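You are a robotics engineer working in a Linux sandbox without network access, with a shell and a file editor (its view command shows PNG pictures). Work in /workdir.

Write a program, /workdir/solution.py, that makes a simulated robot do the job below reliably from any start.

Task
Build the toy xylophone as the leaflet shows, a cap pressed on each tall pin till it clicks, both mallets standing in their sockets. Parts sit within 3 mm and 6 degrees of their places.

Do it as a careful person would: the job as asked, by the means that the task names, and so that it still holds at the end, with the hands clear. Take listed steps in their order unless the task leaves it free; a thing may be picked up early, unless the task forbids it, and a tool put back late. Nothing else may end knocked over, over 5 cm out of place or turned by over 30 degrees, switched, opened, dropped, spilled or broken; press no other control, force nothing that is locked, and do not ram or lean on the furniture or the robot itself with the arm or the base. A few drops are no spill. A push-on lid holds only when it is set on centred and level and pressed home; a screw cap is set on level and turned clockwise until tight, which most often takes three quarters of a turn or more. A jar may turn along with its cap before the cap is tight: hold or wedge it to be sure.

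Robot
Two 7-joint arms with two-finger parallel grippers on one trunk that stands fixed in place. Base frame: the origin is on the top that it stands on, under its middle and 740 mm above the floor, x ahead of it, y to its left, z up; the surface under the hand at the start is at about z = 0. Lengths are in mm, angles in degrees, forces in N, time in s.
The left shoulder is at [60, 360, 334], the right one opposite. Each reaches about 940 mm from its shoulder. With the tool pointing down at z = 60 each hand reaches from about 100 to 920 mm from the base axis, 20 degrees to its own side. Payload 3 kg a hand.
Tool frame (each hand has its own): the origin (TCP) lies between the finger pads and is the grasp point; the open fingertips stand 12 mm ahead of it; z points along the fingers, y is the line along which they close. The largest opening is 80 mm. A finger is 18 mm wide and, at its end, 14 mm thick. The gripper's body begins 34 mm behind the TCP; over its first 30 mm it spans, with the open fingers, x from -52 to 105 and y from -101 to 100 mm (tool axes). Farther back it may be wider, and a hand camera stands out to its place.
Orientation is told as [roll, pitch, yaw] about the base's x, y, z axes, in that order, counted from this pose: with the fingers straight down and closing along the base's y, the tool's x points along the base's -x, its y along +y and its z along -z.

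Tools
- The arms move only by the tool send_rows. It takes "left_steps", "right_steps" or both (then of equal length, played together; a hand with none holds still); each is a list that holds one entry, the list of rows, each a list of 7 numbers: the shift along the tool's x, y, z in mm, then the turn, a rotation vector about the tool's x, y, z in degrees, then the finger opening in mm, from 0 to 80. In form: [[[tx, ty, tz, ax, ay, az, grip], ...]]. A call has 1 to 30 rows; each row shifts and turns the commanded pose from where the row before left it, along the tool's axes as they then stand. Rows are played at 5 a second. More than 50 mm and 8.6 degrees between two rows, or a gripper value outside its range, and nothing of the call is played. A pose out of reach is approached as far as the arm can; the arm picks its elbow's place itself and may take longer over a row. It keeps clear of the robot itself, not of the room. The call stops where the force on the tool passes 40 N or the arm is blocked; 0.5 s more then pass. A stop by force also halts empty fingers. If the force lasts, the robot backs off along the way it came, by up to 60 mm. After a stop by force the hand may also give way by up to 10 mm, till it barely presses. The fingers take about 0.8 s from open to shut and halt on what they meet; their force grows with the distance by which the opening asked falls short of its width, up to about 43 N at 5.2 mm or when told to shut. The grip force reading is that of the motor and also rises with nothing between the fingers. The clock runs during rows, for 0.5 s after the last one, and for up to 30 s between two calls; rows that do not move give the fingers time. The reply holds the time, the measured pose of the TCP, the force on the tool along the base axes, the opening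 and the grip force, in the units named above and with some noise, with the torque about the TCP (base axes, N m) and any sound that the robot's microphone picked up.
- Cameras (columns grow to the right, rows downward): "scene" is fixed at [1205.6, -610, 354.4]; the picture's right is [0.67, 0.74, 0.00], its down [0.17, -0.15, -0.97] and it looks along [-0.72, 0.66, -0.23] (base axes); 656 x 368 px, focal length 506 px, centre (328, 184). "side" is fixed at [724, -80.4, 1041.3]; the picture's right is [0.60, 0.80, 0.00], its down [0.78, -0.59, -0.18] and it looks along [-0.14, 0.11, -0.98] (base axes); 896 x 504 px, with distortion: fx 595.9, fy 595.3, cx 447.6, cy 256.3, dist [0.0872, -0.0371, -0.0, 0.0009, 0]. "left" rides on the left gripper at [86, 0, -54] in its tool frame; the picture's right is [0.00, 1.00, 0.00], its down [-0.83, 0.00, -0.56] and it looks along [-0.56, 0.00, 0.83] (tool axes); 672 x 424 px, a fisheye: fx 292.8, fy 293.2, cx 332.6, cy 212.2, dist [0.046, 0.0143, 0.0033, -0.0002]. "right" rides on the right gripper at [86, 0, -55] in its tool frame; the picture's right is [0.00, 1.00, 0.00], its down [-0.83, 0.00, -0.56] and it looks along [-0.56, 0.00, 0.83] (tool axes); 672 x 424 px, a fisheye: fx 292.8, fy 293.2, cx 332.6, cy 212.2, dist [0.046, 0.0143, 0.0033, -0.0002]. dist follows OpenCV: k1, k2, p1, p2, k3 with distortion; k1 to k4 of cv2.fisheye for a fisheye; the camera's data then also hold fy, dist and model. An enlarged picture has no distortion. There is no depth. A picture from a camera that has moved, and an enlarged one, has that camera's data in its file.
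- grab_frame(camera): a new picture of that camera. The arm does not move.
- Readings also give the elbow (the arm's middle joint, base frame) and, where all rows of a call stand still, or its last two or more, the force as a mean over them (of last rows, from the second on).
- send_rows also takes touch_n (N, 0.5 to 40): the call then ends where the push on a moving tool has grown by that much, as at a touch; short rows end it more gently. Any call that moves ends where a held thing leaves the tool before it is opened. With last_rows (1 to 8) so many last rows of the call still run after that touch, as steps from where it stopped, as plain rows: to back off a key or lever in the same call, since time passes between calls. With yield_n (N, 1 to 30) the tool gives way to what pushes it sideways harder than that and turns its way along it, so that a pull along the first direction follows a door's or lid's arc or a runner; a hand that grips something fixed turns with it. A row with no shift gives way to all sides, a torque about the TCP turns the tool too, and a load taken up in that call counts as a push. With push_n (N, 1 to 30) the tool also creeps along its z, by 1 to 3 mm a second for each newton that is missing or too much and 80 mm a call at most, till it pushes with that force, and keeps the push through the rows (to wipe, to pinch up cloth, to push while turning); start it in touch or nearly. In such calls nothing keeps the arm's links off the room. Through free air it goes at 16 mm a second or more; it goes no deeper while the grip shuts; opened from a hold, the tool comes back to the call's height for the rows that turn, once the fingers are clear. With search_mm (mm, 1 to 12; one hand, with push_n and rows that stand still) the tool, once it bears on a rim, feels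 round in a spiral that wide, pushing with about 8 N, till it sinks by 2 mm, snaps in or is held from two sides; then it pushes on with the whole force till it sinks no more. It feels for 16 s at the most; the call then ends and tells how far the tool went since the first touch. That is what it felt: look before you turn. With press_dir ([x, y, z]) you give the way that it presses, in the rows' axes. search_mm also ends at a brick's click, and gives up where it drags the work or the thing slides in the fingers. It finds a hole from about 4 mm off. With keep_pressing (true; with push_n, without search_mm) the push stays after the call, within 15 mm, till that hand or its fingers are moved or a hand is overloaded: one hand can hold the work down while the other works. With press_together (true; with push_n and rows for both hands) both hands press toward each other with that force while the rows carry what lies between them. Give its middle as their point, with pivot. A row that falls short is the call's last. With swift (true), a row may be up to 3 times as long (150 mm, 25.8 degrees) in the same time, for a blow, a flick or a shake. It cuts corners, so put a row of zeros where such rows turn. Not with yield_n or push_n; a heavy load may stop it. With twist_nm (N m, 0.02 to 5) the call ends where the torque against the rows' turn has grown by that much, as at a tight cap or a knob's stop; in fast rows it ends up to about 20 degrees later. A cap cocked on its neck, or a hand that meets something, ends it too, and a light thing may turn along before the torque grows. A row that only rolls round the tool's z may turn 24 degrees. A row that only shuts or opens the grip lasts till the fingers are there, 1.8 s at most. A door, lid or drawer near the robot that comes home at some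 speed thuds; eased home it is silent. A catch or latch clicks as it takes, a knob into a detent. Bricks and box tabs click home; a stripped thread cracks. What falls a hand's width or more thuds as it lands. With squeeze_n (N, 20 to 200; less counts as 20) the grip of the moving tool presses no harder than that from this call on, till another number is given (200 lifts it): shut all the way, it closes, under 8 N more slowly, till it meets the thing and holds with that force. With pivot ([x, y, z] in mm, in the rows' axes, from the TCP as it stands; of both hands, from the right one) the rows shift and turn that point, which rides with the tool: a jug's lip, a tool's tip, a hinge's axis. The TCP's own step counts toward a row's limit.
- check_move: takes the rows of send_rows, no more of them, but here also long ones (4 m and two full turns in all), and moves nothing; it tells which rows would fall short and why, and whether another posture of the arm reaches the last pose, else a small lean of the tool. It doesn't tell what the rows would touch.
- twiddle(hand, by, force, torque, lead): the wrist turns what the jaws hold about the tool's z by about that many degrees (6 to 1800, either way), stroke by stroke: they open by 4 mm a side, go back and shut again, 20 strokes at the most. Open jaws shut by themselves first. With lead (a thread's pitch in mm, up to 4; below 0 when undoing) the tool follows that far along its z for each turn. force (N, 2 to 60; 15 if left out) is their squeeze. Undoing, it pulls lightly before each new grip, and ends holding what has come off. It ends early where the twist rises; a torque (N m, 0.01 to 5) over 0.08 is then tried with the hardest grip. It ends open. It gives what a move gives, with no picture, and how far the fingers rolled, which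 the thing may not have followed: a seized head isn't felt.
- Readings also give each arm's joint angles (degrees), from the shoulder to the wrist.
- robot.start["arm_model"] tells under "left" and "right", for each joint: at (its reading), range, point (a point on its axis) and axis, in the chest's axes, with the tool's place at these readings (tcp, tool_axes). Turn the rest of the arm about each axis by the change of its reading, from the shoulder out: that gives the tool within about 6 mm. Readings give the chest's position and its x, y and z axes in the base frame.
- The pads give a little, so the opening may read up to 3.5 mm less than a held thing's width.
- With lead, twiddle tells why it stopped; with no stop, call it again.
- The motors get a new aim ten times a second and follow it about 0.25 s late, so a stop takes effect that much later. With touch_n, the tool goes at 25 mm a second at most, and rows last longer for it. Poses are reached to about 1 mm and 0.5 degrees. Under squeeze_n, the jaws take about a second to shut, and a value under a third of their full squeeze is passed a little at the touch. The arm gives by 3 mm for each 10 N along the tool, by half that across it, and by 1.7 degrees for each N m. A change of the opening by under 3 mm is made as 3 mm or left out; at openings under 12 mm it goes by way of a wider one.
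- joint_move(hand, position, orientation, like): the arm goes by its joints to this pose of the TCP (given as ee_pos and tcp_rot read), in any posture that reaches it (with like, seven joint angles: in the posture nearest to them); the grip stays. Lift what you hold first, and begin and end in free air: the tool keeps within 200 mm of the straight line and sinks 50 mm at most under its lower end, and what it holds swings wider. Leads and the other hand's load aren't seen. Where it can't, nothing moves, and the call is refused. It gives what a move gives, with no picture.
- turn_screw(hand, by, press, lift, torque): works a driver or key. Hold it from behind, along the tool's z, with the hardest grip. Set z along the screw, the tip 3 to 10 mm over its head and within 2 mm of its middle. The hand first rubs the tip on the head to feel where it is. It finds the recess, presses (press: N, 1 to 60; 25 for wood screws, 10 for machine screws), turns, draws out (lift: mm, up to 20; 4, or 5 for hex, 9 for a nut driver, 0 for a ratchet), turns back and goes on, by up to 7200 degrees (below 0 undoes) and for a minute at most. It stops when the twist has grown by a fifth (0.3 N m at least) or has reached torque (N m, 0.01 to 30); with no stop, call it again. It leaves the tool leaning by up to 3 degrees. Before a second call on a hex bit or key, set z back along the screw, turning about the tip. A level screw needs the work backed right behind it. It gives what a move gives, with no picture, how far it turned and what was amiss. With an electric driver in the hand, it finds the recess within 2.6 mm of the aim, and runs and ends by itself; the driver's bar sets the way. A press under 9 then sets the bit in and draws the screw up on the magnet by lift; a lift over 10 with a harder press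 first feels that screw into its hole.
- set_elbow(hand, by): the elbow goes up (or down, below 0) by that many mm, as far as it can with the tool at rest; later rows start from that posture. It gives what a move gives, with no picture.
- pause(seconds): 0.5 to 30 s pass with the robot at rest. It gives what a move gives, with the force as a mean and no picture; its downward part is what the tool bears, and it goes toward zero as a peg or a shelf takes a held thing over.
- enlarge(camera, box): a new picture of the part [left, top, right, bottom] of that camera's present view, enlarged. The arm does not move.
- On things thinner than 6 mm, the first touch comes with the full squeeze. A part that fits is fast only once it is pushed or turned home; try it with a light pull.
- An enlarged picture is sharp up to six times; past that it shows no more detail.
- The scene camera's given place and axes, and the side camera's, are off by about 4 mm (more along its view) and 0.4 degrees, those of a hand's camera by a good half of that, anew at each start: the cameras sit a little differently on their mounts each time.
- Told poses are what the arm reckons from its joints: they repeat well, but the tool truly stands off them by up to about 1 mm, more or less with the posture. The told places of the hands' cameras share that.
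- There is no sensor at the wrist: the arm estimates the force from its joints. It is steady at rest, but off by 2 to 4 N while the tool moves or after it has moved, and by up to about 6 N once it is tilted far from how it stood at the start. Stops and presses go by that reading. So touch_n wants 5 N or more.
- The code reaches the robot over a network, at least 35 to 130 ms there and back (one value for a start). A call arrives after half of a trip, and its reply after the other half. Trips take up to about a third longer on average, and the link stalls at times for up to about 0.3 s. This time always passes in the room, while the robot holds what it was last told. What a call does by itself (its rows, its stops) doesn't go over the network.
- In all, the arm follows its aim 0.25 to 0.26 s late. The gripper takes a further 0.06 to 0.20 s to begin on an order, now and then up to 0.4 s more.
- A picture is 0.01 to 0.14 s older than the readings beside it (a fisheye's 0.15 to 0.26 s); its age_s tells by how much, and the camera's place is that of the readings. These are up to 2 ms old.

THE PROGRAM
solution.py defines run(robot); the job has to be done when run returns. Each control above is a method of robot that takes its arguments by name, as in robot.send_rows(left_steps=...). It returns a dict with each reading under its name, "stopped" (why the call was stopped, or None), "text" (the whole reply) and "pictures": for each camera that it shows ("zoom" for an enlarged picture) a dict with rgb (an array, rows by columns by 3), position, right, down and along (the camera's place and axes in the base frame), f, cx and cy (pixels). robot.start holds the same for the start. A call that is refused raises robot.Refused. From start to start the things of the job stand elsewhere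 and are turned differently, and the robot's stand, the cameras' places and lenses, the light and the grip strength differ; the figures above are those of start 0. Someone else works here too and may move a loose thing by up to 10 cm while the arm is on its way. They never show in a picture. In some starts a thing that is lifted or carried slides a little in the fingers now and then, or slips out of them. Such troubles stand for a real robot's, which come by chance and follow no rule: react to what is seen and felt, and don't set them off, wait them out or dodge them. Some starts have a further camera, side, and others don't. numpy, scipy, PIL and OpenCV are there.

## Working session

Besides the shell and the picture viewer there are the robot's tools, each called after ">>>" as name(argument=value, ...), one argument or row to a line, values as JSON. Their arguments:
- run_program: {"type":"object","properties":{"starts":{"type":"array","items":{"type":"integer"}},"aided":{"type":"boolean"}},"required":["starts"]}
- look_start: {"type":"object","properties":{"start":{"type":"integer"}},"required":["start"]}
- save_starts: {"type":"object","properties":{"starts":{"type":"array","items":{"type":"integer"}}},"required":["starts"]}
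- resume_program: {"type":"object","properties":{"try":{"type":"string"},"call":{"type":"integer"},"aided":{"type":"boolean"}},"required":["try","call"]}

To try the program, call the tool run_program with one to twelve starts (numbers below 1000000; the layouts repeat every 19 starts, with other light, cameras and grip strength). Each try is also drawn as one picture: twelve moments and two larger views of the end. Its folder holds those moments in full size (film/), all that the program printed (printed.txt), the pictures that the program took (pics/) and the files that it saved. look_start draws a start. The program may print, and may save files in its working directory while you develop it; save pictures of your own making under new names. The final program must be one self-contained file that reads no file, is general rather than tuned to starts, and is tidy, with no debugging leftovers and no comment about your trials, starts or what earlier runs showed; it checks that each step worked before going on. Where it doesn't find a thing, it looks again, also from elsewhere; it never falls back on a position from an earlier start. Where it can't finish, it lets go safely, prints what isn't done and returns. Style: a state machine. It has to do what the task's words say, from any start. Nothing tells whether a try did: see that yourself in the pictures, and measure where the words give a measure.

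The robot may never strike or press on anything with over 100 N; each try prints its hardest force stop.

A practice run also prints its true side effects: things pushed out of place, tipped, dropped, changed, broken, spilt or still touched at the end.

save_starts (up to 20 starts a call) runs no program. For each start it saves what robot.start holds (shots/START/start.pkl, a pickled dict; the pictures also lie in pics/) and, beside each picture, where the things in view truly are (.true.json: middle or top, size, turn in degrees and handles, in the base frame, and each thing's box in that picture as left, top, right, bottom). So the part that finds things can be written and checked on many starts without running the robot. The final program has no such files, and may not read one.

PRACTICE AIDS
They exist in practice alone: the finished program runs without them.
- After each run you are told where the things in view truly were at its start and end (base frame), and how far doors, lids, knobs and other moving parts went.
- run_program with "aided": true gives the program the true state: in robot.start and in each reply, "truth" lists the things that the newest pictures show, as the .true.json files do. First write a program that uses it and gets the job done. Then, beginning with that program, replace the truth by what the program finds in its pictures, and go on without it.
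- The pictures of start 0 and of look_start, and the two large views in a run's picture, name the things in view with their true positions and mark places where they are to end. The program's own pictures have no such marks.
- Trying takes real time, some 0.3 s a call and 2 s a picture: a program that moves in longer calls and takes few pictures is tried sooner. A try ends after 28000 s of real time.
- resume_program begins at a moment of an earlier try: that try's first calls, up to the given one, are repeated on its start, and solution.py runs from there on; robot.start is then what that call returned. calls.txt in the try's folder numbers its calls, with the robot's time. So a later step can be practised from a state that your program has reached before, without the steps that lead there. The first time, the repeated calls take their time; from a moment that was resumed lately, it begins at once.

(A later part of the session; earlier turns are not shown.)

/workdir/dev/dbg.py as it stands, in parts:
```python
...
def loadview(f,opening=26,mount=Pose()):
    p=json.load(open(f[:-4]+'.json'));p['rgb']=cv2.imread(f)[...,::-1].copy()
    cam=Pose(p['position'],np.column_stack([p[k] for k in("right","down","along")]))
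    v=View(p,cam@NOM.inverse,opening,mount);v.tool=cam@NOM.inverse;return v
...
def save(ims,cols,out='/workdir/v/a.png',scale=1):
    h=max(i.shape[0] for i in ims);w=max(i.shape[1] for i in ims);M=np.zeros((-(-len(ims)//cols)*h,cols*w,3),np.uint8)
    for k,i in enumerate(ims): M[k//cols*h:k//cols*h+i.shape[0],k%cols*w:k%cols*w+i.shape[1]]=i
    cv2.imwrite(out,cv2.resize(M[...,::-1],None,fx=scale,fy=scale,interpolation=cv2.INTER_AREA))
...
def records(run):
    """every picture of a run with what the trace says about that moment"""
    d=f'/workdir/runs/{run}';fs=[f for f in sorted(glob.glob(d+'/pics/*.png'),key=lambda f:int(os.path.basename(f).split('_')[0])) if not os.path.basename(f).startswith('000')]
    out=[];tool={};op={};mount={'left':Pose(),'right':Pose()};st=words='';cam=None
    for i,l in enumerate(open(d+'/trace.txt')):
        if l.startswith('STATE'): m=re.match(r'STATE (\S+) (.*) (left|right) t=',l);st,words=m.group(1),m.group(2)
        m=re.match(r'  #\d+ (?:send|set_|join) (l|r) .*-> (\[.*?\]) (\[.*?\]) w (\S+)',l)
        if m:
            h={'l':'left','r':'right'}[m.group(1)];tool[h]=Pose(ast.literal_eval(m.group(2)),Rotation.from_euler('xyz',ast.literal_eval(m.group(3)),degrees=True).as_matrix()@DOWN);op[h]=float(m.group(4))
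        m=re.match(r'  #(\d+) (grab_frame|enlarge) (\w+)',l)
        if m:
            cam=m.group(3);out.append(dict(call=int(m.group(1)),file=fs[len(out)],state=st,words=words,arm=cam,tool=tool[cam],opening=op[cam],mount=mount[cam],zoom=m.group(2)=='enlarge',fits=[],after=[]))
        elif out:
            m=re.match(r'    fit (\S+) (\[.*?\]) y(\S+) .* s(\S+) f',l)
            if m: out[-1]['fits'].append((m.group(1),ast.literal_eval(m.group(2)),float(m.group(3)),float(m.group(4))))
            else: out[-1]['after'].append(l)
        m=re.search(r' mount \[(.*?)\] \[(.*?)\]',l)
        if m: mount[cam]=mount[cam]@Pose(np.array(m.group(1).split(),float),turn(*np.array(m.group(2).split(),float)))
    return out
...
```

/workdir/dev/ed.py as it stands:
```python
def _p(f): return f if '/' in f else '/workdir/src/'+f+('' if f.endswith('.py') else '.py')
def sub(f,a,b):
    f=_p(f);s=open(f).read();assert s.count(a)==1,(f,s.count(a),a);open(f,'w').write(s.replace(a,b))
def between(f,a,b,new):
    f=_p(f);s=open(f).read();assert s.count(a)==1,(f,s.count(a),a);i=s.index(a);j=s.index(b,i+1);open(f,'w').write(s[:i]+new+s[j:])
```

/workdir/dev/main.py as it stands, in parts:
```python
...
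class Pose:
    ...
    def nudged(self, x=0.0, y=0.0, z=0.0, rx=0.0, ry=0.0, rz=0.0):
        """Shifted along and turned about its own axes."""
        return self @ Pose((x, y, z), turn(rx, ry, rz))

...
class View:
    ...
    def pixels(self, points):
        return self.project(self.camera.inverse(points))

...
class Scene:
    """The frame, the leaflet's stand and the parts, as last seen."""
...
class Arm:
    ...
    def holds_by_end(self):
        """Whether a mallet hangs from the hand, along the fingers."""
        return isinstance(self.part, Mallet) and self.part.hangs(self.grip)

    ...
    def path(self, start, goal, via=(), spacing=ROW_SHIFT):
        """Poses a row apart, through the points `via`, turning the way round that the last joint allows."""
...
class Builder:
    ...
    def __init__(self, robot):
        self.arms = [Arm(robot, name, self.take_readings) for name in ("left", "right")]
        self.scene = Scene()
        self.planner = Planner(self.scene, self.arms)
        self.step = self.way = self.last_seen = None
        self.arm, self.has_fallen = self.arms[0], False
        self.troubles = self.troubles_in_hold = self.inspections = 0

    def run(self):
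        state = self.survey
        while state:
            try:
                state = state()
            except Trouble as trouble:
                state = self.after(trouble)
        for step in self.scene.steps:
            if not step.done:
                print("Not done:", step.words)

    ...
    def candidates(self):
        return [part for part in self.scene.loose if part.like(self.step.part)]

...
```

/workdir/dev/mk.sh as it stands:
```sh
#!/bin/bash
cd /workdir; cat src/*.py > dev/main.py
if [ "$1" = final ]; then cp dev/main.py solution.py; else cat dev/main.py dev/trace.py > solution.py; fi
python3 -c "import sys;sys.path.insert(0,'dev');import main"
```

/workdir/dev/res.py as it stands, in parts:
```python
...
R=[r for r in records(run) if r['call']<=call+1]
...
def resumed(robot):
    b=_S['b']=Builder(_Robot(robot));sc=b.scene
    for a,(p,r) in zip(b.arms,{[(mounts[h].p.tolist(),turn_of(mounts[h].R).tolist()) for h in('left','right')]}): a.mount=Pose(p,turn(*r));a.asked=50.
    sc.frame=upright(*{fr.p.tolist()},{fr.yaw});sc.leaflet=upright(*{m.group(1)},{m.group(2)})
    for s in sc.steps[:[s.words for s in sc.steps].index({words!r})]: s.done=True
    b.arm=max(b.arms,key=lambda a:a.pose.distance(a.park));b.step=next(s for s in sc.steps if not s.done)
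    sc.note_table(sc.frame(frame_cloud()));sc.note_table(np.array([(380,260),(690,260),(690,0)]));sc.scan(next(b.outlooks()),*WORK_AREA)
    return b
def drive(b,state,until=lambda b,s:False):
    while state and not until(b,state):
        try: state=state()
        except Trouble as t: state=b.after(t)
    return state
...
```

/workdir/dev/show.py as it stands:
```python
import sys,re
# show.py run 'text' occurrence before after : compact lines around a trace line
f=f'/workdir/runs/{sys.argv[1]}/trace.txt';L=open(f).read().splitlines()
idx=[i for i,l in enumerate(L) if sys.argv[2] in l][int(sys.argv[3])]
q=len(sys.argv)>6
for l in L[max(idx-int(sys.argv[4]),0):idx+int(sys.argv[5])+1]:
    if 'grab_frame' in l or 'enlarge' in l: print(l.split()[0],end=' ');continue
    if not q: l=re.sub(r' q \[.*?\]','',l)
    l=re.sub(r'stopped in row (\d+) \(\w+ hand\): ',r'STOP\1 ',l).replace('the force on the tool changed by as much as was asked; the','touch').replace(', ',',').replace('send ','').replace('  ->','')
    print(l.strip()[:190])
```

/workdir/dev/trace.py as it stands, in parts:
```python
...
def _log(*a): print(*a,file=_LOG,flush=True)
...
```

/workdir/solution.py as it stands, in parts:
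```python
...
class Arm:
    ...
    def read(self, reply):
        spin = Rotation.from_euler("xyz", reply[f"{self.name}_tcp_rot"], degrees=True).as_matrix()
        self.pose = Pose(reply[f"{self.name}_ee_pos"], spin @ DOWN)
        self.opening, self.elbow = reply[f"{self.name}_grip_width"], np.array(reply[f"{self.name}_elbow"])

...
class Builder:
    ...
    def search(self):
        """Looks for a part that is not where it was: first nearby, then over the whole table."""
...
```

View /workdir/runs/033_start119/film.png

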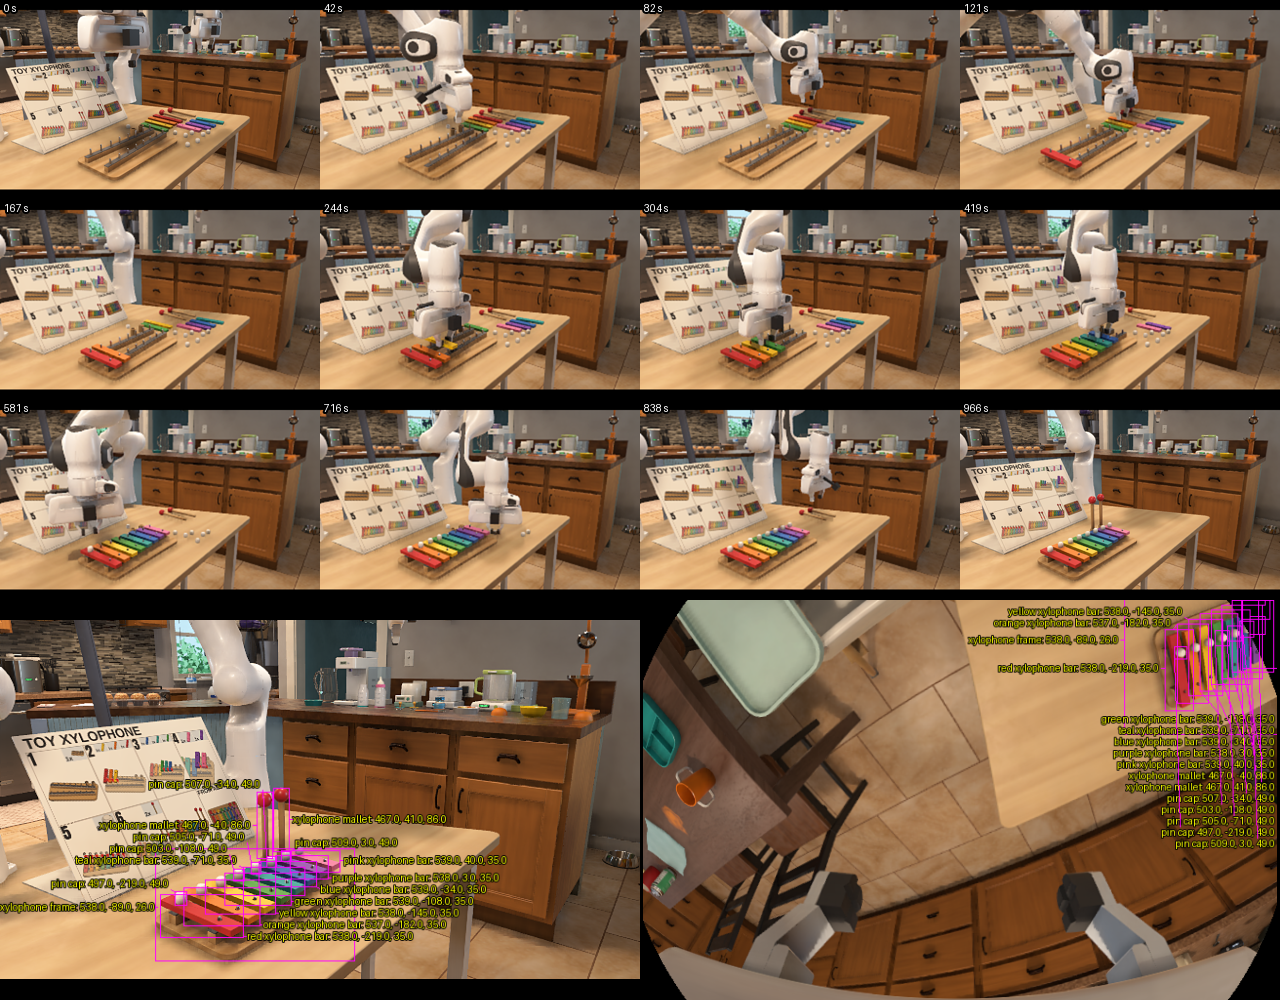

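```bash
cd /workdir; grep -n Refused src/*.py; cat dev/res.py; ls -t dev/x*.py | head -3; cat dev/x8b.py; cat dev/xbase.py; grep -n "STATE" runs/033_start130/trace.txt | tail -22; python3 dev/show.py 033_start130 'STATE seat_mallet a mallet in socket 2' 0 3 4
```

```text
"""res.py RUN 'words of first open step' script  -> solution.py for resume_program; prints the call number"""
from dbg import *
run,words,script=sys.argv[1:4]
L=open(f'/workdir/runs/{run}/trace.txt').read().splitlines()
i=next(i for i,l in enumerate(L) if l.startswith('STATE aim '+words))
i=max(j for j in range(i) if L[j].startswith('STATE choose'))
call=int(re.match(r'  #(\d+)',next(l for l in L[i::-1] if re.match(r'  #\d+ send',l))).group(1))
R=[r for r in records(run) if r['call']<=call+1]
mounts={h:[r for r in records(run) if r['arm']==h][-1]['mount'] for h in('left','right')}
fr=frame_of([r for r in R if any(f[0]=='track_frame' for f in r['fits'])][-1])
m=re.search(r'leaflet (\[.*?\]) y(\S+)',[l for l in L if l.startswith('    frame')][-1])
pre=f'''

def resumed(robot):
    b=_S['b']=Builder(_Robot(robot));sc=b.scene
    for a,(p,r) in zip(b.arms,{[(mounts[h].p.tolist(),turn_of(mounts[h].R).tolist()) for h in('left','right')]}): a.mount=Pose(p,turn(*r));a.asked=50.
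    sc.frame=upright(*{fr.p.tolist()},{fr.yaw});sc.leaflet=upright(*{m.group(1)},{m.group(2)})
    for s in sc.steps[:[s.words for s in sc.steps].index({words!r})]: s.done=True
    b.arm=max(b.arms,key=lambda a:a.pose.distance(a.park));b.step=next(s for s in sc.steps if not s.done)
    sc.note_table(sc.frame(frame_cloud()));sc.note_table(np.array([(380,260),(690,260),(690,0)]));sc.scan(next(b.outlooks()),*WORK_AREA)
    return b
def drive(b,state,until=lambda b,s:False):
    while state and not until(b,state):
        try: state=state()
        except Trouble as t: state=b.after(t)
    return state
def fetch(b):
    drive(b,b.choose,lambda b,s:b.arm.part is not None);return b.arm
'''
open('/workdir/solution.py','w').write(open('main.py').read()+open('trace.py').read()+pre+open(script).read())
print('resume',run,call)
dev/x8b.py
dev/x8.py
dev/x7.py


# ======== dev only: drop parts on purpose to practise the recovery
_send=Arm.send;_D={'left':None,'seen':set(),'rng':None}
def send(self,rows,**o):
    b=_S['b']
    if _D['rng'] is None: _D['rng']=np.random.default_rng(int(abs(b.arms[0].pose.p.sum()*10+b.arms[1].pose.p[0]*1000))+SEED)
    key=(b.step.words,self.name if isinstance(self.part,Mallet) else '') if self.part else None
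    if key and key not in _D['seen']:
        _D['seen'].add(key);rng=_D['rng']
        _D['left']=int(rng.integers(3,34)) if rng.random()<CHANCE[type(self.part).__name__] and b.step.words not in _D['seen'] else None
    if key and _D['left'] is not None and not o:
        if len(rows)>_D['left']:
            k,_D['left']=_D['left'],None;_D['seen'].add(b.step.words)
            if k: _send(self,rows[:k])
            _log('DROP',self.part.name,_f(self.held_pose()));r=_D['rng'].uniform(-1,1,3)*(12,12,6)
            if self.held_pose().p[2]<75: r*=0
            if not isinstance(self.part,Mallet) and self.pose.R[2,2]<-.95 and self.held_pose().p[2]>40:
                goal=self.pose.raised(20).nudged(ry=48) if isinstance(self.part,Cap) else self.pose.raised(45).nudged(rx=_D['rng'].choice([-1,1])*_D['rng'].uniform(25,60))
                b.planner.refresh()
                if b.planner.cost(self,goal,30)<10:
                    _send(self,self.rows(self.path(self.pose,self.pose.raised(goal.p[2]-self.pose.p[2])),0.)+self.rows(self.path(self.pose.raised(goal.p[2]-self.pose.p[2]),goal),0.));_log('DROP tilted');r*=0
            return _send(self,[[r[0],r[1],0,0,0,r[2],self.opening+12]]*2+[[0,0,0,0,0,0,self.opening+12]]*2+[[0,0,0,0,0,0,0.]]*4)
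        _D['left']-=len(rows)
    return _send(self,rows,**o)
Arm.send=send
SEED=2;CHANCE=dict(Bar=0,Cap=1,Mallet=0)
def run(robot):
    b=_S['b']=resumed(robot)
    drive(b,b.choose,lambda b,s:sum(x.done for x in b.scene.steps)>=16)
import numpy as np, cv2, time, pickle
from scipy.spatial.transform import Rotation as Rot
R0=np.diag([-1.,1,-1])
def rot_of(rpy): return Rot.from_euler('xyz',rpy,degrees=True).as_matrix()@R0
def rpy_of(R): return Rot.from_matrix(R@R0).as_euler('xyz',degrees=True)
def yawR(y): return rot_of([0,0,y])
class Arm:
    def __init__(s,robot,name):
        s.r=robot;s.n=name;s.last=robot.start;s.sync();s.g=float(np.clip(robot.start[name+'_grip_width'],0,80))
    def sync(s):
        s.p=np.array(s.last[s.n+'_ee_pos'],float);s.R=rot_of(s.last[s.n+'_tcp_rot'])
    def rows(s,p,R,g,step=40,astep=8):
        p=np.array(p,float)
        rv=Rot.from_matrix(s.R.T@R).as_rotvec()
        n=int(max(1,np.ceil(np.linalg.norm(p-s.p)/step),np.ceil(np.degrees(np.linalg.norm(rv))/astep)))
        out=[];Rc=s.R.copy();d=(p-s.p)/n
        for i in range(n):
            out.append([*map(float,Rc.T@d),*map(float,np.degrees(rv/n)),float(g)])
            Rc=Rc@Rot.from_rotvec(rv/n).as_matrix()
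        s.p=p;s.R=R;s.g=g
        return out
    def go(s,p=None,R=None,g=None,step=40,tag='',still=0,**k):
        rows=s.rows(s.p if p is None else p,s.R if R is None else R,s.g if g is None else g,step)
        rows+=[[0,0,0,0,0,0,float(s.g)]]*still
        while rows:
            s.last=s.r.send_rows(**{s.n+'_steps':[rows[:30]]},**k);rows=rows[30:]
        l=s.last
        if l['stopped'] or 'push_n' in k: s.sync()
        if tag or (l['stopped'] and 'touch_n' not in k):
            print(tag,s.n,l[s.n+'_ee_pos'],l[s.n+'_tcp_rot'],'F',l[s.n+'_force'],'w',l[s.n+'_grip_width'],l[s.n+'_grasp_force'],l['stopped'],'t',l['t'],l[s.n+'_joint angles'],l[s.n+'_elbow'],[x for x in l['text'].split('\n') if 'sound' in x.lower() or 'heard' in x.lower() or 'click' in x.lower()])
        return l
    def exact(s,p,R=None,n=2):
        s.go(p,R,still=1)
        for i in range(n):
            e=np.array(p)-s.last[s.n+'_ee_pos']
            if abs(e).max()<.25: break
            s.go(s.p+e*.8,still=1)
def snap(robot,cam,P,half):
    c=robot.start['pictures'][cam];A=np.array([c['right'],c['down'],c['along']]);q=A@(np.array(P)-c['position'])
    u,v=c['cx']+c['f']*q[0]/q[2],c['cy']+c['f']*q[1]/q[2];h=half*c['f']/q[2]
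    return robot.enlarge(camera=cam,box=[int(u-h),int(v-h),int(u+h),int(v+h)])
def truth(r,word):
    for t in r.get('truth',[]):
        if word in t['name']: print('   T',t['name'],t['centre'],t['yaw'],t['tilt'])
1882:STATE deliver a cap on the pink bar's tall pin right t=777 cpu=135
1900:STATE seat_cap a cap on the pink bar's tall pin right t=777 cpu=136
1931:STATE check_seat a cap on the pink bar's tall pin right t=794 cpu=136
1935:STATE click_cap a cap on the pink bar's tall pin right t=794 cpu=136
1948:STATE check_seat a cap on the pink bar's tall pin right t=810 cpu=136
1952:STATE choose a cap on the pink bar's tall pin right t=810 cpu=136
1962:STATE aim a mallet in socket 1 right t=819 cpu=137
1967:STATE grasp a mallet in socket 1 right t=822 cpu=138
1981:STATE deliver a mallet in socket 1 right t=835 cpu=138
1982:STATE hand_over a mallet in socket 1 right t=835 cpu=138
2021:STATE seat_mallet a mallet in socket 1 left t=862 cpu=138
2063:STATE check_seat a mallet in socket 1 left t=877 cpu=139
2067:STATE choose a mallet in socket 1 left t=877 cpu=139
2075:STATE aim a mallet in socket 2 right t=894 cpu=140
2080:STATE grasp a mallet in socket 2 right t=897 cpu=140
2092:STATE deliver a mallet in socket 2 right t=908 cpu=140
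2093:STATE hand_over a mallet in socket 2 right t=908 cpu=140
2130:STATE seat_mallet a mallet in socket 2 left t=933 cpu=141
2148:STATE check_seat a mallet in socket 2 left t=950 cpu=141
2152:STATE choose a mallet in socket 2 left t=950 cpu=141
2154:STATE inspect  left t=950 cpu=141
2206:STATE finish  left t=954 cpu=142
#761 r 4 [579.9,-124.0,173.9] [-0.1,-45.1,90.1] w 29.5 F [1.1,1.0,-0.6]
#762 r 3 [579.2,-156.1,225.7] [-0.1,-45.1,90.0] w 29.5 F [2.1,0.5,-1.7]
#764 r 22 [380.8,-619.4,450.6] [-0.1,-0.2,-29.8] w 29.5 F [-0.9,0.9,0.6]
STATE seat_mallet a mallet in socket 2 left t=933 cpu=141
#765 fit find_in_hand [581.1,-52.3,201.8] y-90.7 t44.7 d [-0.24,0.01,-0.18] [-0.0,0.3,0.2] n153 s1.00 f1.00 b1.00
#767 l 17 [333.5,-7.3,187.4] [-0.4,0.0,-47.5] w 25.8 F [-0.8,-2.7,-0.5]
#768 
```

```bash
cd /workdir/dev; cat > e.py <<'EOF'
from ed import *
sub('h_builder','''        self.scene = Scene()
        self.planner =''','''        self.scene, self.refusal = Scene(), robot.Refused
        self.planner =''')
sub('h_builder','except Trouble as trouble:','except (Trouble, self.refusal) as trouble:')
EOF
python3 e.py; ./mk.sh; cat > x9.py <<'EOF'


def run(robot):
    b=_S['b']=resumed(robot)
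    for n in (16,17):
        s=drive(b,b.choose,lambda b,s:b.arm.holds_by_end())
        _log('PROBE lay down')
        s=drive(b,b.set_down,lambda b,s:sum(x.done for x in b.scene.steps)>n)
    _log('END',sum(x.done for x in b.scene.steps))
EOF
python3 res.py 033_start130 "a mallet in socket 1" x9.py
```

```text
resume 033_start130 671
```

>>> resume_program(
  try="033_start130",
  call=671,
)

```text
start 130: the program crashed; ended at 1099 s after 192 calls; force stops 0; side effects: xylo mallet2 on the floor; picture: runs/034_start130/film.png
truly, at the start (base frame, mm): xylophone frame middle [476.0, -55.0, 26.0], turned 133.0 degrees; red xylophone bar middle [149.0, 134.0, 5.0], turned -45.0 degrees; orange xylophone bar middle [177.0, 106.0, 5.0], turned -45.0 degrees; yellow xylophone bar middle [212.0, 85.0, 5.0], turned -45.0 degrees; green xylophone bar middle [249.0, 53.0, 5.0], turned -44.0 degrees; teal xylophone bar middle [216.0, 326.0, 5.0], turned -41.0 degrees; blue xylophone bar middle [230.0, 272.0, 5.0], turned -45.0 degrees; purple xylophone bar middle [258.0, 244.0, 5.0], turned -45.0 degrees; pink xylophone bar middle [272.0, 201.0, 5.0], turned -45.0 degrees; xylophone mallet middle [121.0, 163.0, 10.0], turned -45.0 degrees; xylophone mallet middle [52.0, 157.0, 10.0], turned -48.0 degrees; pin cap middle [325.0, 166.0, 8.0], turned 131.0 degrees; pin cap middle [354.0, 127.0, 8.0], turned -67.0 degrees; pin cap middle [341.0, 261.0, 8.0], turned 116.0 degrees; pin cap middle [370.0, 178.0, 8.0], turned -9.0 degrees; pin cap middle [411.0, 195.0, 8.0], turned 87.0 degrees
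truly, at the end (base frame, mm): xylophone frame middle [475.0, -55.0, 26.0], turned 133.0 degrees; red xylophone bar middle [563.0, -151.0, 35.0], turned -48.0 degrees; orange xylophone bar middle [538.0, -124.0, 35.0], turned -47.0 degrees; yellow xylophone bar middle [513.0, -96.0, 35.0], turned -48.0 degrees; green xylophone bar middle [488.0, -69.0, 35.0], turned -47.0 degrees; teal xylophone bar middle [463.0, -42.0, 35.0], turned -48.0 degrees; blue xylophone bar middle [438.0, -15.0, 35.0], turned -47.0 degrees; purple xylophone bar middle [412.0, 12.0, 35.0], turned -48.0 degrees; pink xylophone bar middle [388.0, 40.0, 35.0], turned -48.0 degrees; xylophone mallet middle [365.0, -42.0, 86.0], turned 130.0 degrees; xylophone mallet middle [973.0, 625.0, -730.0], turned 158.0 degrees; pin cap middle [438.0, -65.0, 49.0], turned 100.0 degrees; pin cap middle [532.0, -179.0, 49.0], turned -99.0 degrees; pin cap middle [366.0, 20.0, 49.0], turned 113.0 degrees; pin cap middle [486.0, -121.0, 49.0], turned -41.0 degrees; pin cap middle [509.0, -150.0, 49.0], turned 22.0 degrees
Trouble: the mallet is not where it was
No mallet is to be seen.
Traceback (most recent call last):
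  File "solution.py", line 2063, in run
    s=drive(b,b.set_down,lambda b,s:sum(x.done for x in b.scene.steps)>n)
  File "solution.py", line 2051, in drive
    try: state=state()
               ~~~~~^^
  File "solution.py", line 2025, in g
    try: nxt=f(self)
             ~^^^^^^
  File "solution.py", line 1764, in set_down
    if not self.lay_down(self.arm):
           ~~~~~~~~~~~~~^^^^^^^^^^
  File "solution.py", line 1568, in lay_down
    for way in itertools.islice(self.planner.set_downs(arm, self.step), 12):
               ~~~~~~~~~~~~~~~~^^^^^^^^^^^^^^^^^^^^^^^^^^^^^^^^^^^^^^^^^^^^
  File "solution.py", line 1366, in set_downs
    (release, rest), opening, ways = arm.part.release(arm.grip), arm.part.width_at(arm.grip) + 12, []
                                     ^^^^^^^^^^^^^^^^
AttributeError: 'NoneType' object has no attribute 'release'
```

```bash
cd /workdir; grep -n "STATE\|TROUBLE\|PROBE" runs/034_start130/trace.txt | cut -c1-110; python3 dev/show.py 034_start130 'PROBE' 0 3 34 | cut -c1-170
```

```text
6:STATE choose a mallet in socket 1 left t=821 cpu=2
19:STATE aim a mallet in socket 1 right t=837 cpu=2
24:STATE grasp a mallet in socket 1 right t=840 cpu=3
38:STATE deliver a mallet in socket 1 right t=853 cpu=3
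39:STATE hand_over a mallet in socket 1 right t=853 cpu=3
78:PROBE lay down
79:STATE set_down a mallet in socket 1 left t=880 cpu=3
86:STATE choose a mallet in socket 1 left t=899 cpu=8
89:STATE aim a mallet in socket 1 left t=901 cpu=9
91:TROUBLE the mallet is not where it was
92:STATE recover a mallet in socket 1 left t=901 cpu=9
95:STATE choose a mallet in socket 1 left t=902 cpu=9
102:STATE aim a mallet in socket 1 right t=918 cpu=9
107:STATE grasp a mallet in socket 1 right t=921 cpu=10
119:STATE deliver a mallet in socket 1 right t=932 cpu=10
120:STATE hand_over a mallet in socket 1 right t=932 cpu=10
159:STATE seat_mallet a mallet in socket 1 left t=958 cpu=10
201:STATE check_seat a mallet in socket 1 left t=973 cpu=11
205:STATE choose a mallet in socket 1 left t=973 cpu=11
207:STATE search a mallet in socket 2 left t=973 cpu=11
234:STATE search_fallen a mallet in socket 2 right t=1032 cpu=13
259:STATE finish a mallet in socket 2 left t=1085 cpu=30
263:PROBE lay down
264:STATE set_down a mallet in socket 2 left t=1099 cpu=30
#50 r 3 [522.2,-251.4,227.8] [0.3,-35.0,90.3] w 29.7 F [0.4,2.4,-2.3]
#52 r 21 [379.1,-619.8,449.4] [0.1,0.1,-30.3] w 29.7 F [1.1,2.1,-0.6]
#53 set_ r 0 {'hand': 'right','by': 150} -> [379.2,-619.8,449.2] [0.1,0.1,-30.3] w 29.7 F [-0.3,1.5,-0.1]
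PROBE lay down
STATE set_down a mallet in socket 1 left t=880 cpu=3
#55 l 24 [658.1,76.6,150.8] [-0.1,26.7,-105.2] w 25.2 F [-0.8,-1.8,-1.0]
#56 l 14 [640.1,11.5,27.6] [0.3,26.5,-104.8] w 25.2 F [0.4,-0.7,0.7]
#57 l 4 {'touch_n': 6} -> [641.2,11.5,18.3] [0.0,26.7,-104.9] w 25.2 F [0.8,-0.4,1.5]
#58 l 2 [641.3,11.4,17.2] [0.0,26.7,-104.9] w 40.0 F [0.6,-1.1,-0.4]  ['heard: thud,thud']
#59 l 3 [641.2,11.8,32.3] [0.0,26.8,-104.9] w 40.0 F [-0.1,-0.8,-1.4]  ['heard: thud']
#60 l 3 [640.8,12.5,103.1] [0.1,26.7,-104.9] w 40.0 F [-1.0,-1.3,-1.8]
STATE choose a mallet in socket 1 left t=899 cpu=8
#62 l 5 [661.6,90.7,98.8] [-0.2,-3.4,-105.0] w 50.1 F [-1.3,-1.9,-1.4]
way left cost 0.4 [661.5,90.8,14.0] y75.0 t3.4 open 24.0 grip [82.0,0.0,4.9] y-0.0 t0.0
STATE aim a mallet in socket 1 left t=901 cpu=9
#63 TROUBLE the mallet is not where it was
STATE recover a mallet in socket 1 left t=901 cpu=9
#64 l 2 [661.6,90.5,98.5] [-0.2,-3.4,-105.0] w 50.1 F [-1.2,-1.8,-1.3]
#65 STATE choose a mallet in socket 1 left t=902 cpu=9
#67 l 19 [379.3,620.9,449.4] [-0.4,0.0,30.3] w 50.1 F [-0.7,-1.8,-1.2]
#68 set_ l 0 {'hand': 'left','by': 150} -> [379.5,620.6,449.2] [-0.3,0.0,30.2] w 50.1 F [-0.7,-1.9,-1.3]
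#70 r 30 [171.4,111.6,133.6] [-2.2,5.5,-158.1] w 49.7 F [0.9,2.0,-1.4]
#71 r 4 [136.6,178.3,99.2] [0.2,6.6,-134.8] w 49.7 F [0.3,-0.8,0.2]
#72 set_ r 0 {'hand': 'right','by': 150} -> [136.7,178.7,99.5] [0.1,6.6,-134.9] w 49.7 F [-0.1,0.5,-0.4]
way right cost 7.3 [137.1,179.1,15.4] y45.0 t6.6 open 24.0 grip [82.0,0.0,6.2] y-0.0 t10.0
STATE aim a mallet in socket 1 right t=918 cpu=9
#73 #75 r 3 [129.4,171.2,99.4] [0.1,-3.5,-134.8] w 49.7 F [1.1,1.4,0.9]
#76 set_ r 0 {'hand': 'right','by': 150} -> [129.4,171.3,99.5] [0.1,-3.5,-134.8] w 49.7 F [1.0,1.3,0.8]
way right cost 4.1 [129.2,171.9,14.3] y45.4 t3.4 open 24.0 grip [72.0,0.0,4.5] y-0.0 t0.0
STATE grasp a mallet in socket 1 right t=921 cpu=10
#77 r 4 [128.9,172.0,42.1] [-0.2,-3.3,-134.7] w 23.7 F [1.6,2.0,0.8]
#78 fit grasp [78.6,120.8,14.1] y45.1 t3.4 d [0.23,0.07,0.0] [-0.0,-0.0,-0.3] n185 s0.88 f1.00 b0.83
#79 r 2 [129.9,172.4,32.2] [-0.2,-3.3,-134.7] w 23.7 F [1.7,0.5,0.5]
#80 r 2 [128.9,171.9,29.9] [0.2,-3.6,-134.7] w 23.7 F [2.2,0.4,-0.1]
```

View /workdir/runs/034_start130/film.png

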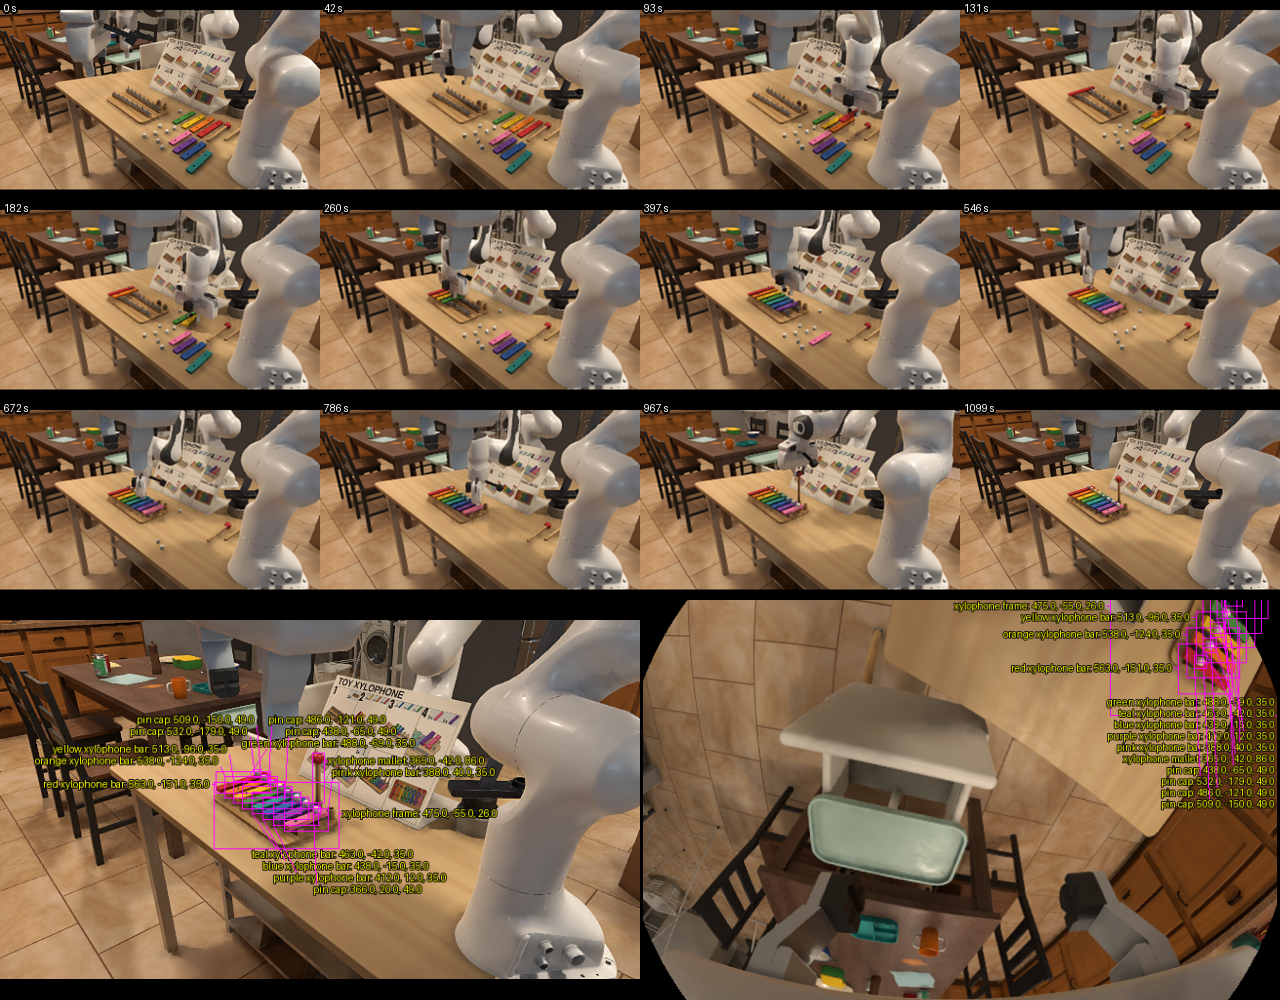

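```bash
cd /workdir/dev; ls ../runs/034_start130/pics | head -40 | tr '\n' ' '; python3 - <<'EOF'
from dbg import *
d='/workdir/runs/034_start130'
fs=[f for f in sorted(glob.glob(d+'/pics/*.png'),key=lambda f:int(os.path.basename(f).split('_')[0])) if not os.path.basename(f).startswith('000')]
calls=[int(m[1]) for l in open(d+'/trace.txt') for m in [re.match(r'  #(\d+) (grab_frame|enlarge)',l)] if m]
fs=fs[len(fs)-len(calls):]
f=fs[calls.index(63)];print(f)
v=loadview(f);im=cv2.imread(f)[...,::-1].copy()
for p,c in(((641,11,0),(255,0,0)),((675,140,0),(0,0,255))): cv2.circle(im,tuple(int(x) for x in v.pixels(np.array(p,float))),6,c,2)
save([im],1)
EOF
```

```text
732_left.json 732_left.png 747_right.json 747_right.png 752_right.json 752_right.png 768_zoom.json 768_zoom.png 770_zoom.json 770_zoom.png 790_left.json 790_left.png 792_left.json 792_left.png 801_right.json 801_right.png 806_right.json 806_right.png 821_zoom.json 821_zoom.png 823_zoom.json 823_zoom.png 832_zoom.json 832_zoom.png 835_zoom.json 835_zoom.png 836_left.json 836_left.png 845_left.json 845_left.png 849_left.json 849_left.png 854_right.json 854_right.png 857_right.json 857_right.png 862_left.json 862_left.png 865_left.json 865_left.png /workdir/runs/034_start130/pics/790_left.png
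```

View /workdir/v/a.png

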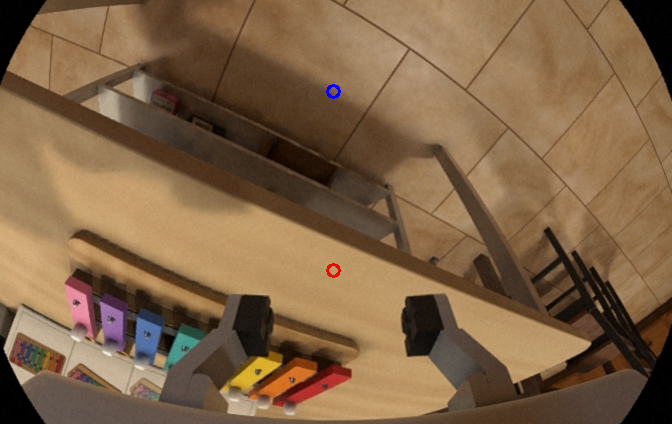

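```bash
cd /workdir/dev; cat > e.py <<'EOF'
from ed import *
sub('/workdir/dev/res.py',"pre=f'''","seen=[p for n,p in ast.literal_eval(re.search(r\"\\[\\('.*\",[l for l in L if l.startswith('    frame')][-1]).group(0)) if n!='cap']\npre=f'''")
sub('/workdir/dev/res.py',"np.array([(380,260),(690,260),(690,0)])","np.array({seen})")
EOF
python3 e.py; cat > x9.py <<'EOF'


def run(robot):
    b=_S['b']=resumed(robot)
    for n in (16,17):
        if not drive(b,b.choose,lambda b,s:b.arm.holds_by_end()): break
        _log('PROBE lay down')
        if not drive(b,b.set_down,lambda b,s:sum(x.done for x in b.scene.steps)>n): break
    _log('END',sum(x.done for x in b.scene.steps))
EOF
python3 res.py 033_start130 "a mallet in socket 1" x9.py; grep -n "sc.note_table" ../solution.py
```

```text
resume 033_start130 671
2047:    sc.note_table(sc.frame(frame_cloud()));sc.note_table(np.array([[153.0, 132.0], [181.0, 105.0], [217.0, 83.0], [253.0, 52.0], [220.0, 323.0], [233.0, 269.0], [262.0, 241.0], [85.0, 120.0], [14.0, 116.0]]));sc.scan(next(b.outlooks()),*WORK_AREA)
```

>>> resume_program(
  try="033_start130",
  call=671,
)

```text
start 130: the program ran to its end; ended at 1071 s after 181 calls; force stops 0; side effects: none; picture: runs/035_start130/film.png
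truly, at the start (base frame, mm): xylophone frame middle [476.0, -55.0, 26.0], turned 133.0 degrees; red xylophone bar middle [149.0, 134.0, 5.0], turned -45.0 degrees; orange xylophone bar middle [177.0, 106.0, 5.0], turned -45.0 degrees; yellow xylophone bar middle [212.0, 85.0, 5.0], turned -45.0 degrees; green xylophone bar middle [249.0, 53.0, 5.0], turned -44.0 degrees; teal xylophone bar middle [216.0, 326.0, 5.0], turned -41.0 degrees; blue xylophone bar middle [230.0, 272.0, 5.0], turned -45.0 degrees; purple xylophone bar middle [258.0, 244.0, 5.0], turned -45.0 degrees; pink xylophone bar middle [272.0, 201.0, 5.0], turned -45.0 degrees; xylophone mallet middle [121.0, 163.0, 10.0], turned -45.0 degrees; xylophone mallet middle [52.0, 157.0, 10.0], turned -48.0 degrees; pin cap middle [325.0, 166.0, 8.0], turned 131.0 degrees; pin cap middle [354.0, 127.0, 8.0], turned -67.0 degrees; pin cap middle [341.0, 261.0, 8.0], turned 116.0 degrees; pin cap middle [370.0, 178.0, 8.0], turned -9.0 degrees; pin cap middle [411.0, 195.0, 8.0], turned 87.0 degrees
truly, at the end (base frame, mm): xylophone frame middle [475.0, -55.0, 26.0], turned 133.0 degrees; red xylophone bar middle [563.0, -151.0, 35.0], turned -48.0 degrees; orange xylophone bar middle [538.0, -124.0, 35.0], turned -47.0 degrees; yellow xylophone bar middle [513.0, -96.0, 35.0], turned -48.0 degrees; green xylophone bar middle [488.0, -69.0, 35.0], turned -47.0 degrees; teal xylophone bar middle [463.0, -42.0, 35.0], turned -48.0 degrees; blue xylophone bar middle [438.0, -15.0, 35.0], turned -47.0 degrees; purple xylophone bar middle [412.0, 12.0, 35.0], turned -48.0 degrees; pink xylophone bar middle [388.0, 40.0, 35.0], turned -48.0 degrees; xylophone mallet middle [334.0, -9.0, 86.0], turned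 109.0 degrees; xylophone mallet middle [364.0, -41.0, 86.0], turned 151.0 degrees; pin cap middle [438.0, -65.0, 49.0], turned 100.0 degrees; pin cap middle [532.0, -179.0, 49.0], turned -99.0 degrees; pin cap middle [366.0, 20.0, 49.0], turned 113.0 degrees; pin cap middle [486.0, -121.0, 49.0], turned -41.0 degrees; pin cap middle [509.0, -150.0, 49.0], turned 22.0 degrees
```

```bash
cd /workdir/dev; cat > x10.py <<'EOF'


_ff=Scene.find_fallen;_F={'on':True}
def find_fallen(self,kind,views,centre,half):
    found=_ff(self,kind,views,centre,half)
    for p in found:
        _log('PROBE sees axis',p.pose.R[:,2].round(2),'flip',_F['on'])
        if p.pose.R[2,2]<-.9: _F['on']=False
        if _F['on']: p.pose=p.pose.nudged(rx=180)
    return found
Scene.find_fallen=find_fallen
def run(robot):
    b=_S['b']=resumed(robot)
    for p in b.candidates(): p.doubtful=True
    drive(b,b.choose,lambda b,s:sum(x.done for x in b.scene.steps)>15)
    _log('END',sum(x.done for x in b.scene.steps))
EOF
python3 res.py 033_start116 "a cap on the pink bar's tall pin" x10.py
```

```text
resume 033_start116 630
```

>>> resume_program(
  try="033_start116",
  call=630,
)

```text
start 116: the program ran to its end; ended at 997 s after 208 calls; force stops 0; side effects: none; picture: runs/036_start116/film.png
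truly, at the start (base frame, mm): xylophone frame middle [533.0, -206.0, 26.0], turned 87.0 degrees; red xylophone bar middle [450.0, 140.0, 5.0], turned -90.0 degrees; orange xylophone bar middle [450.0, 100.0, 5.0], turned -90.0 degrees; yellow xylophone bar middle [460.0, 60.0, 5.0], turned -90.0 degrees; green xylophone bar middle [466.0, 17.0, 5.0], turned -85.0 degrees; teal xylophone bar middle [655.0, 237.0, 5.0], turned -90.0 degrees; blue xylophone bar middle [598.0, 194.0, 5.0], turned -87.0 degrees; purple xylophone bar middle [597.0, 145.0, 5.0], turned -88.0 degrees; pink xylophone bar middle [585.0, 100.0, 5.0], turned -90.0 degrees; xylophone mallet middle [451.0, 180.0, 10.0], turned -90.0 degrees; xylophone mallet middle [444.0, 242.0, 10.0], turned -94.0 degrees; pin cap middle [677.0, 11.0, 8.0], turned 15.0 degrees; pin cap middle [677.0, -49.0, 8.0], turned 105.0 degrees; pin cap middle [589.0, -13.0, 8.0], turned -25.0 degrees; pin cap middle [604.0, 33.0, 8.0], turned 2.0 degrees; pin cap middle [672.0, 61.0, 8.0], turned -100.0 degrees
truly, at the end (base frame, mm): xylophone frame middle [531.0, -207.0, 26.0], turned 87.0 degrees; red xylophone bar middle [524.0, -336.0, 35.0], turned -93.0 degrees; orange xylophone bar middle [525.0, -299.0, 35.0], turned -93.0 degrees; yellow xylophone bar middle [528.0, -263.0, 35.0], turned -94.0 degrees; green xylophone bar middle [530.0, -225.0, 35.0], turned -93.0 degrees; teal xylophone bar middle [533.0, -188.0, 35.0], turned -94.0 degrees; blue xylophone bar middle [534.0, -151.0, 35.0], turned -93.0 degrees; purple xylophone bar middle [537.0, -114.0, 35.0], turned -93.0 degrees; pink xylophone bar middle [538.0, -78.0, 35.0], turned 87.0 degrees; xylophone mallet middle [451.0, 180.0, 10.0],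 turned -90.0 degrees; xylophone mallet middle [444.0, 242.0, 10.0], turned -94.0 degrees; pin cap middle [498.0, -187.0, 49.0], turned 16.0 degrees; pin cap middle [487.0, -297.0, 49.0], turned 95.0 degrees; pin cap middle [482.0, -334.0, 49.0], turned -58.0 degrees; pin cap middle [494.0, -223.0, 49.0], turned -15.0 degrees; pin cap middle [506.0, -113.0, 49.0], turned -116.0 degrees
```

```bash
cd /workdir; grep "STATE\|TROUBLE\|PROBE\|END\|heard" runs/036_start116/trace.txt | sed "s/a cap on the pink bar's tall pin//" | cut -c1-70 | paste -sd'|' | cut -c1-4000
```

```text
STATE choose  left t=763 cpu=1|STATE examine  left t=763 cpu=1|PROBE sees axis [0. 0. 1.] flip True|STATE choose  left t=774 cpu=3|STATE aim  left t=779 cpu=5|STATE grasp  left t=782 cpu=7|STATE deliver  left t=792 cpu=7|STATE set_down  left t=792 cpu=7|STATE choose  left t=811 cpu=14|STATE examine  left t=811 cpu=14|PROBE sees axis [0.02 1.   0.  ] flip True|STATE choose  left t=821 cpu=16|STATE aim  left t=828 cpu=17|STATE grasp  left t=829 cpu=17|STATE deliver  left t=840 cpu=17|STATE set_down  left t=840 cpu=17|STATE choose  left t=854 cpu=20|STATE examine  left t=854 cpu=20|PROBE sees axis [-0.    0.02 -1.  ] flip True|STATE choose  left t=865 cpu=22|STATE aim  left t=872 cpu=24|STATE grasp  left t=875 cpu=27|STATE deliver  left t=886 cpu=27|STATE set_down  left t=886 cpu=27|STATE choose  left t=905 cpu=35|STATE examine  left t=905 cpu=35|PROBE sees axis [ 0.19 -0.98 -0.  ] flip False|STATE choose  left t=917 cpu=36|STATE aim  left t=924 cpu=37|STATE grasp  left t=925 cpu=37|STATE deliver  left t=937 cpu=38|STATE set_down  left t=937 cpu=38|STATE choose  left t=952 cpu=41|STATE examine  left t=952 cpu=41|PROBE sees axis [0. 0. 1.] flip False|STATE choose  left t=961 cpu=43|STATE aim  left t=965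 cpu=45|STATE grasp  left t=968 cpu=46|STATE deliver  left t=977 cpu=46|STATE seat_cap  left t=977 cpu=47|  #204 send l 5 {'push_n': 18} -> [510.3, -76.1, 56.7] [-0.1, -0.4, -3|STATE check_seat  left t=997 cpu=49|END 16
```

```bash
cd /workdir; dev/mk.sh final; rm -rf /tmp/src_bak6; cp -r src /tmp/src_bak6; cp solution.py /tmp/solution_final.py; wc solution.py; tail -5 solution.py; echo ---; grep -nE "open\(|truth|pickle|_log|trace|imwrite|debug|TODO|trial|start [0-9]|runs/" solution.py; echo --- prints; grep -n "print(" solution.py; echo --- comments; grep -n "#" solution.py; python3 -m pyflakes solution.py 2>&1 | head; awk '{ if (length($0)>135) print FILENAME": "FNR": "length($0) }' solution.py
python3 - <<'EOF'
import ast,re,collections
s=open('/workdir/solution.py').read();t=ast.parse(s)
words=collections.Counter(re.findall(r'\w+',s))
names={n.name for n in ast.walk(t) if isinstance(n,(ast.FunctionDef,ast.ClassDef))}|{n.id for n in ast.walk(t) if isinstance(n,ast.Name) and isinstance(n.ctx,ast.Store)}|{n.attr for n in ast.walk(t) if isinstance(n,ast.Attribute) and isinstance(n.ctx,ast.Store)}
print('used once:',sorted(n for n in names if words[n]<2))
EOF
diff -r /tmp/src_bak5 src; md5sum solution.py
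```

```text
 1991 11718 98396 solution.py
        return None


def run(robot):
    Builder(robot).run()
---
--- prints
1462:                print("Not done:", step.words)
1603:            print("The frame is nowhere to be seen.")
1680:            print(f"No {kind.name} is to be seen.")
1929:        print("No click was heard from", self.step.words)
1936:        print("Trouble:", trouble)
--- comments
15:# ---------------------------------------------------------------- geometry
129:# ---------------------------------------------------------------- the shapes of the kit
211:# ---------------------------------------------------------------- the shape of the robot
248:# ---------------------------------------------------------------- vision
541:# ---------------------------------------------------------------- the parts
847:# ---------------------------------------------------------------- what is known of the table
1016:# ---------------------------------------------------------------- the arms
1192:# ---------------------------------------------------------------- planning
1432:# ---------------------------------------------------------------- the state machine
1464:    # ---- helpers
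1588:    # ---- states: getting to know the table
1628:    # ---- states: fetching a part
1769:    # ---- states: seating a part
1881:    # ---- states: making sure
1932:    # ---- states: trouble and the end
python3.13: No module named pyflakes
used once: ['__call__', '__matmul__']
diff -r /tmp/src_bak5/h_builder.py src/h_builder.py
16c16
<         self.scene = Scene()
---
>         self.scene, self.refusal = Scene(), robot.Refused
27c27
<             except Trouble as trouble:
---
>             except (Trouble, self.refusal) as trouble:
abd57995afdc1e80243bf006f064d303  solution.py
```

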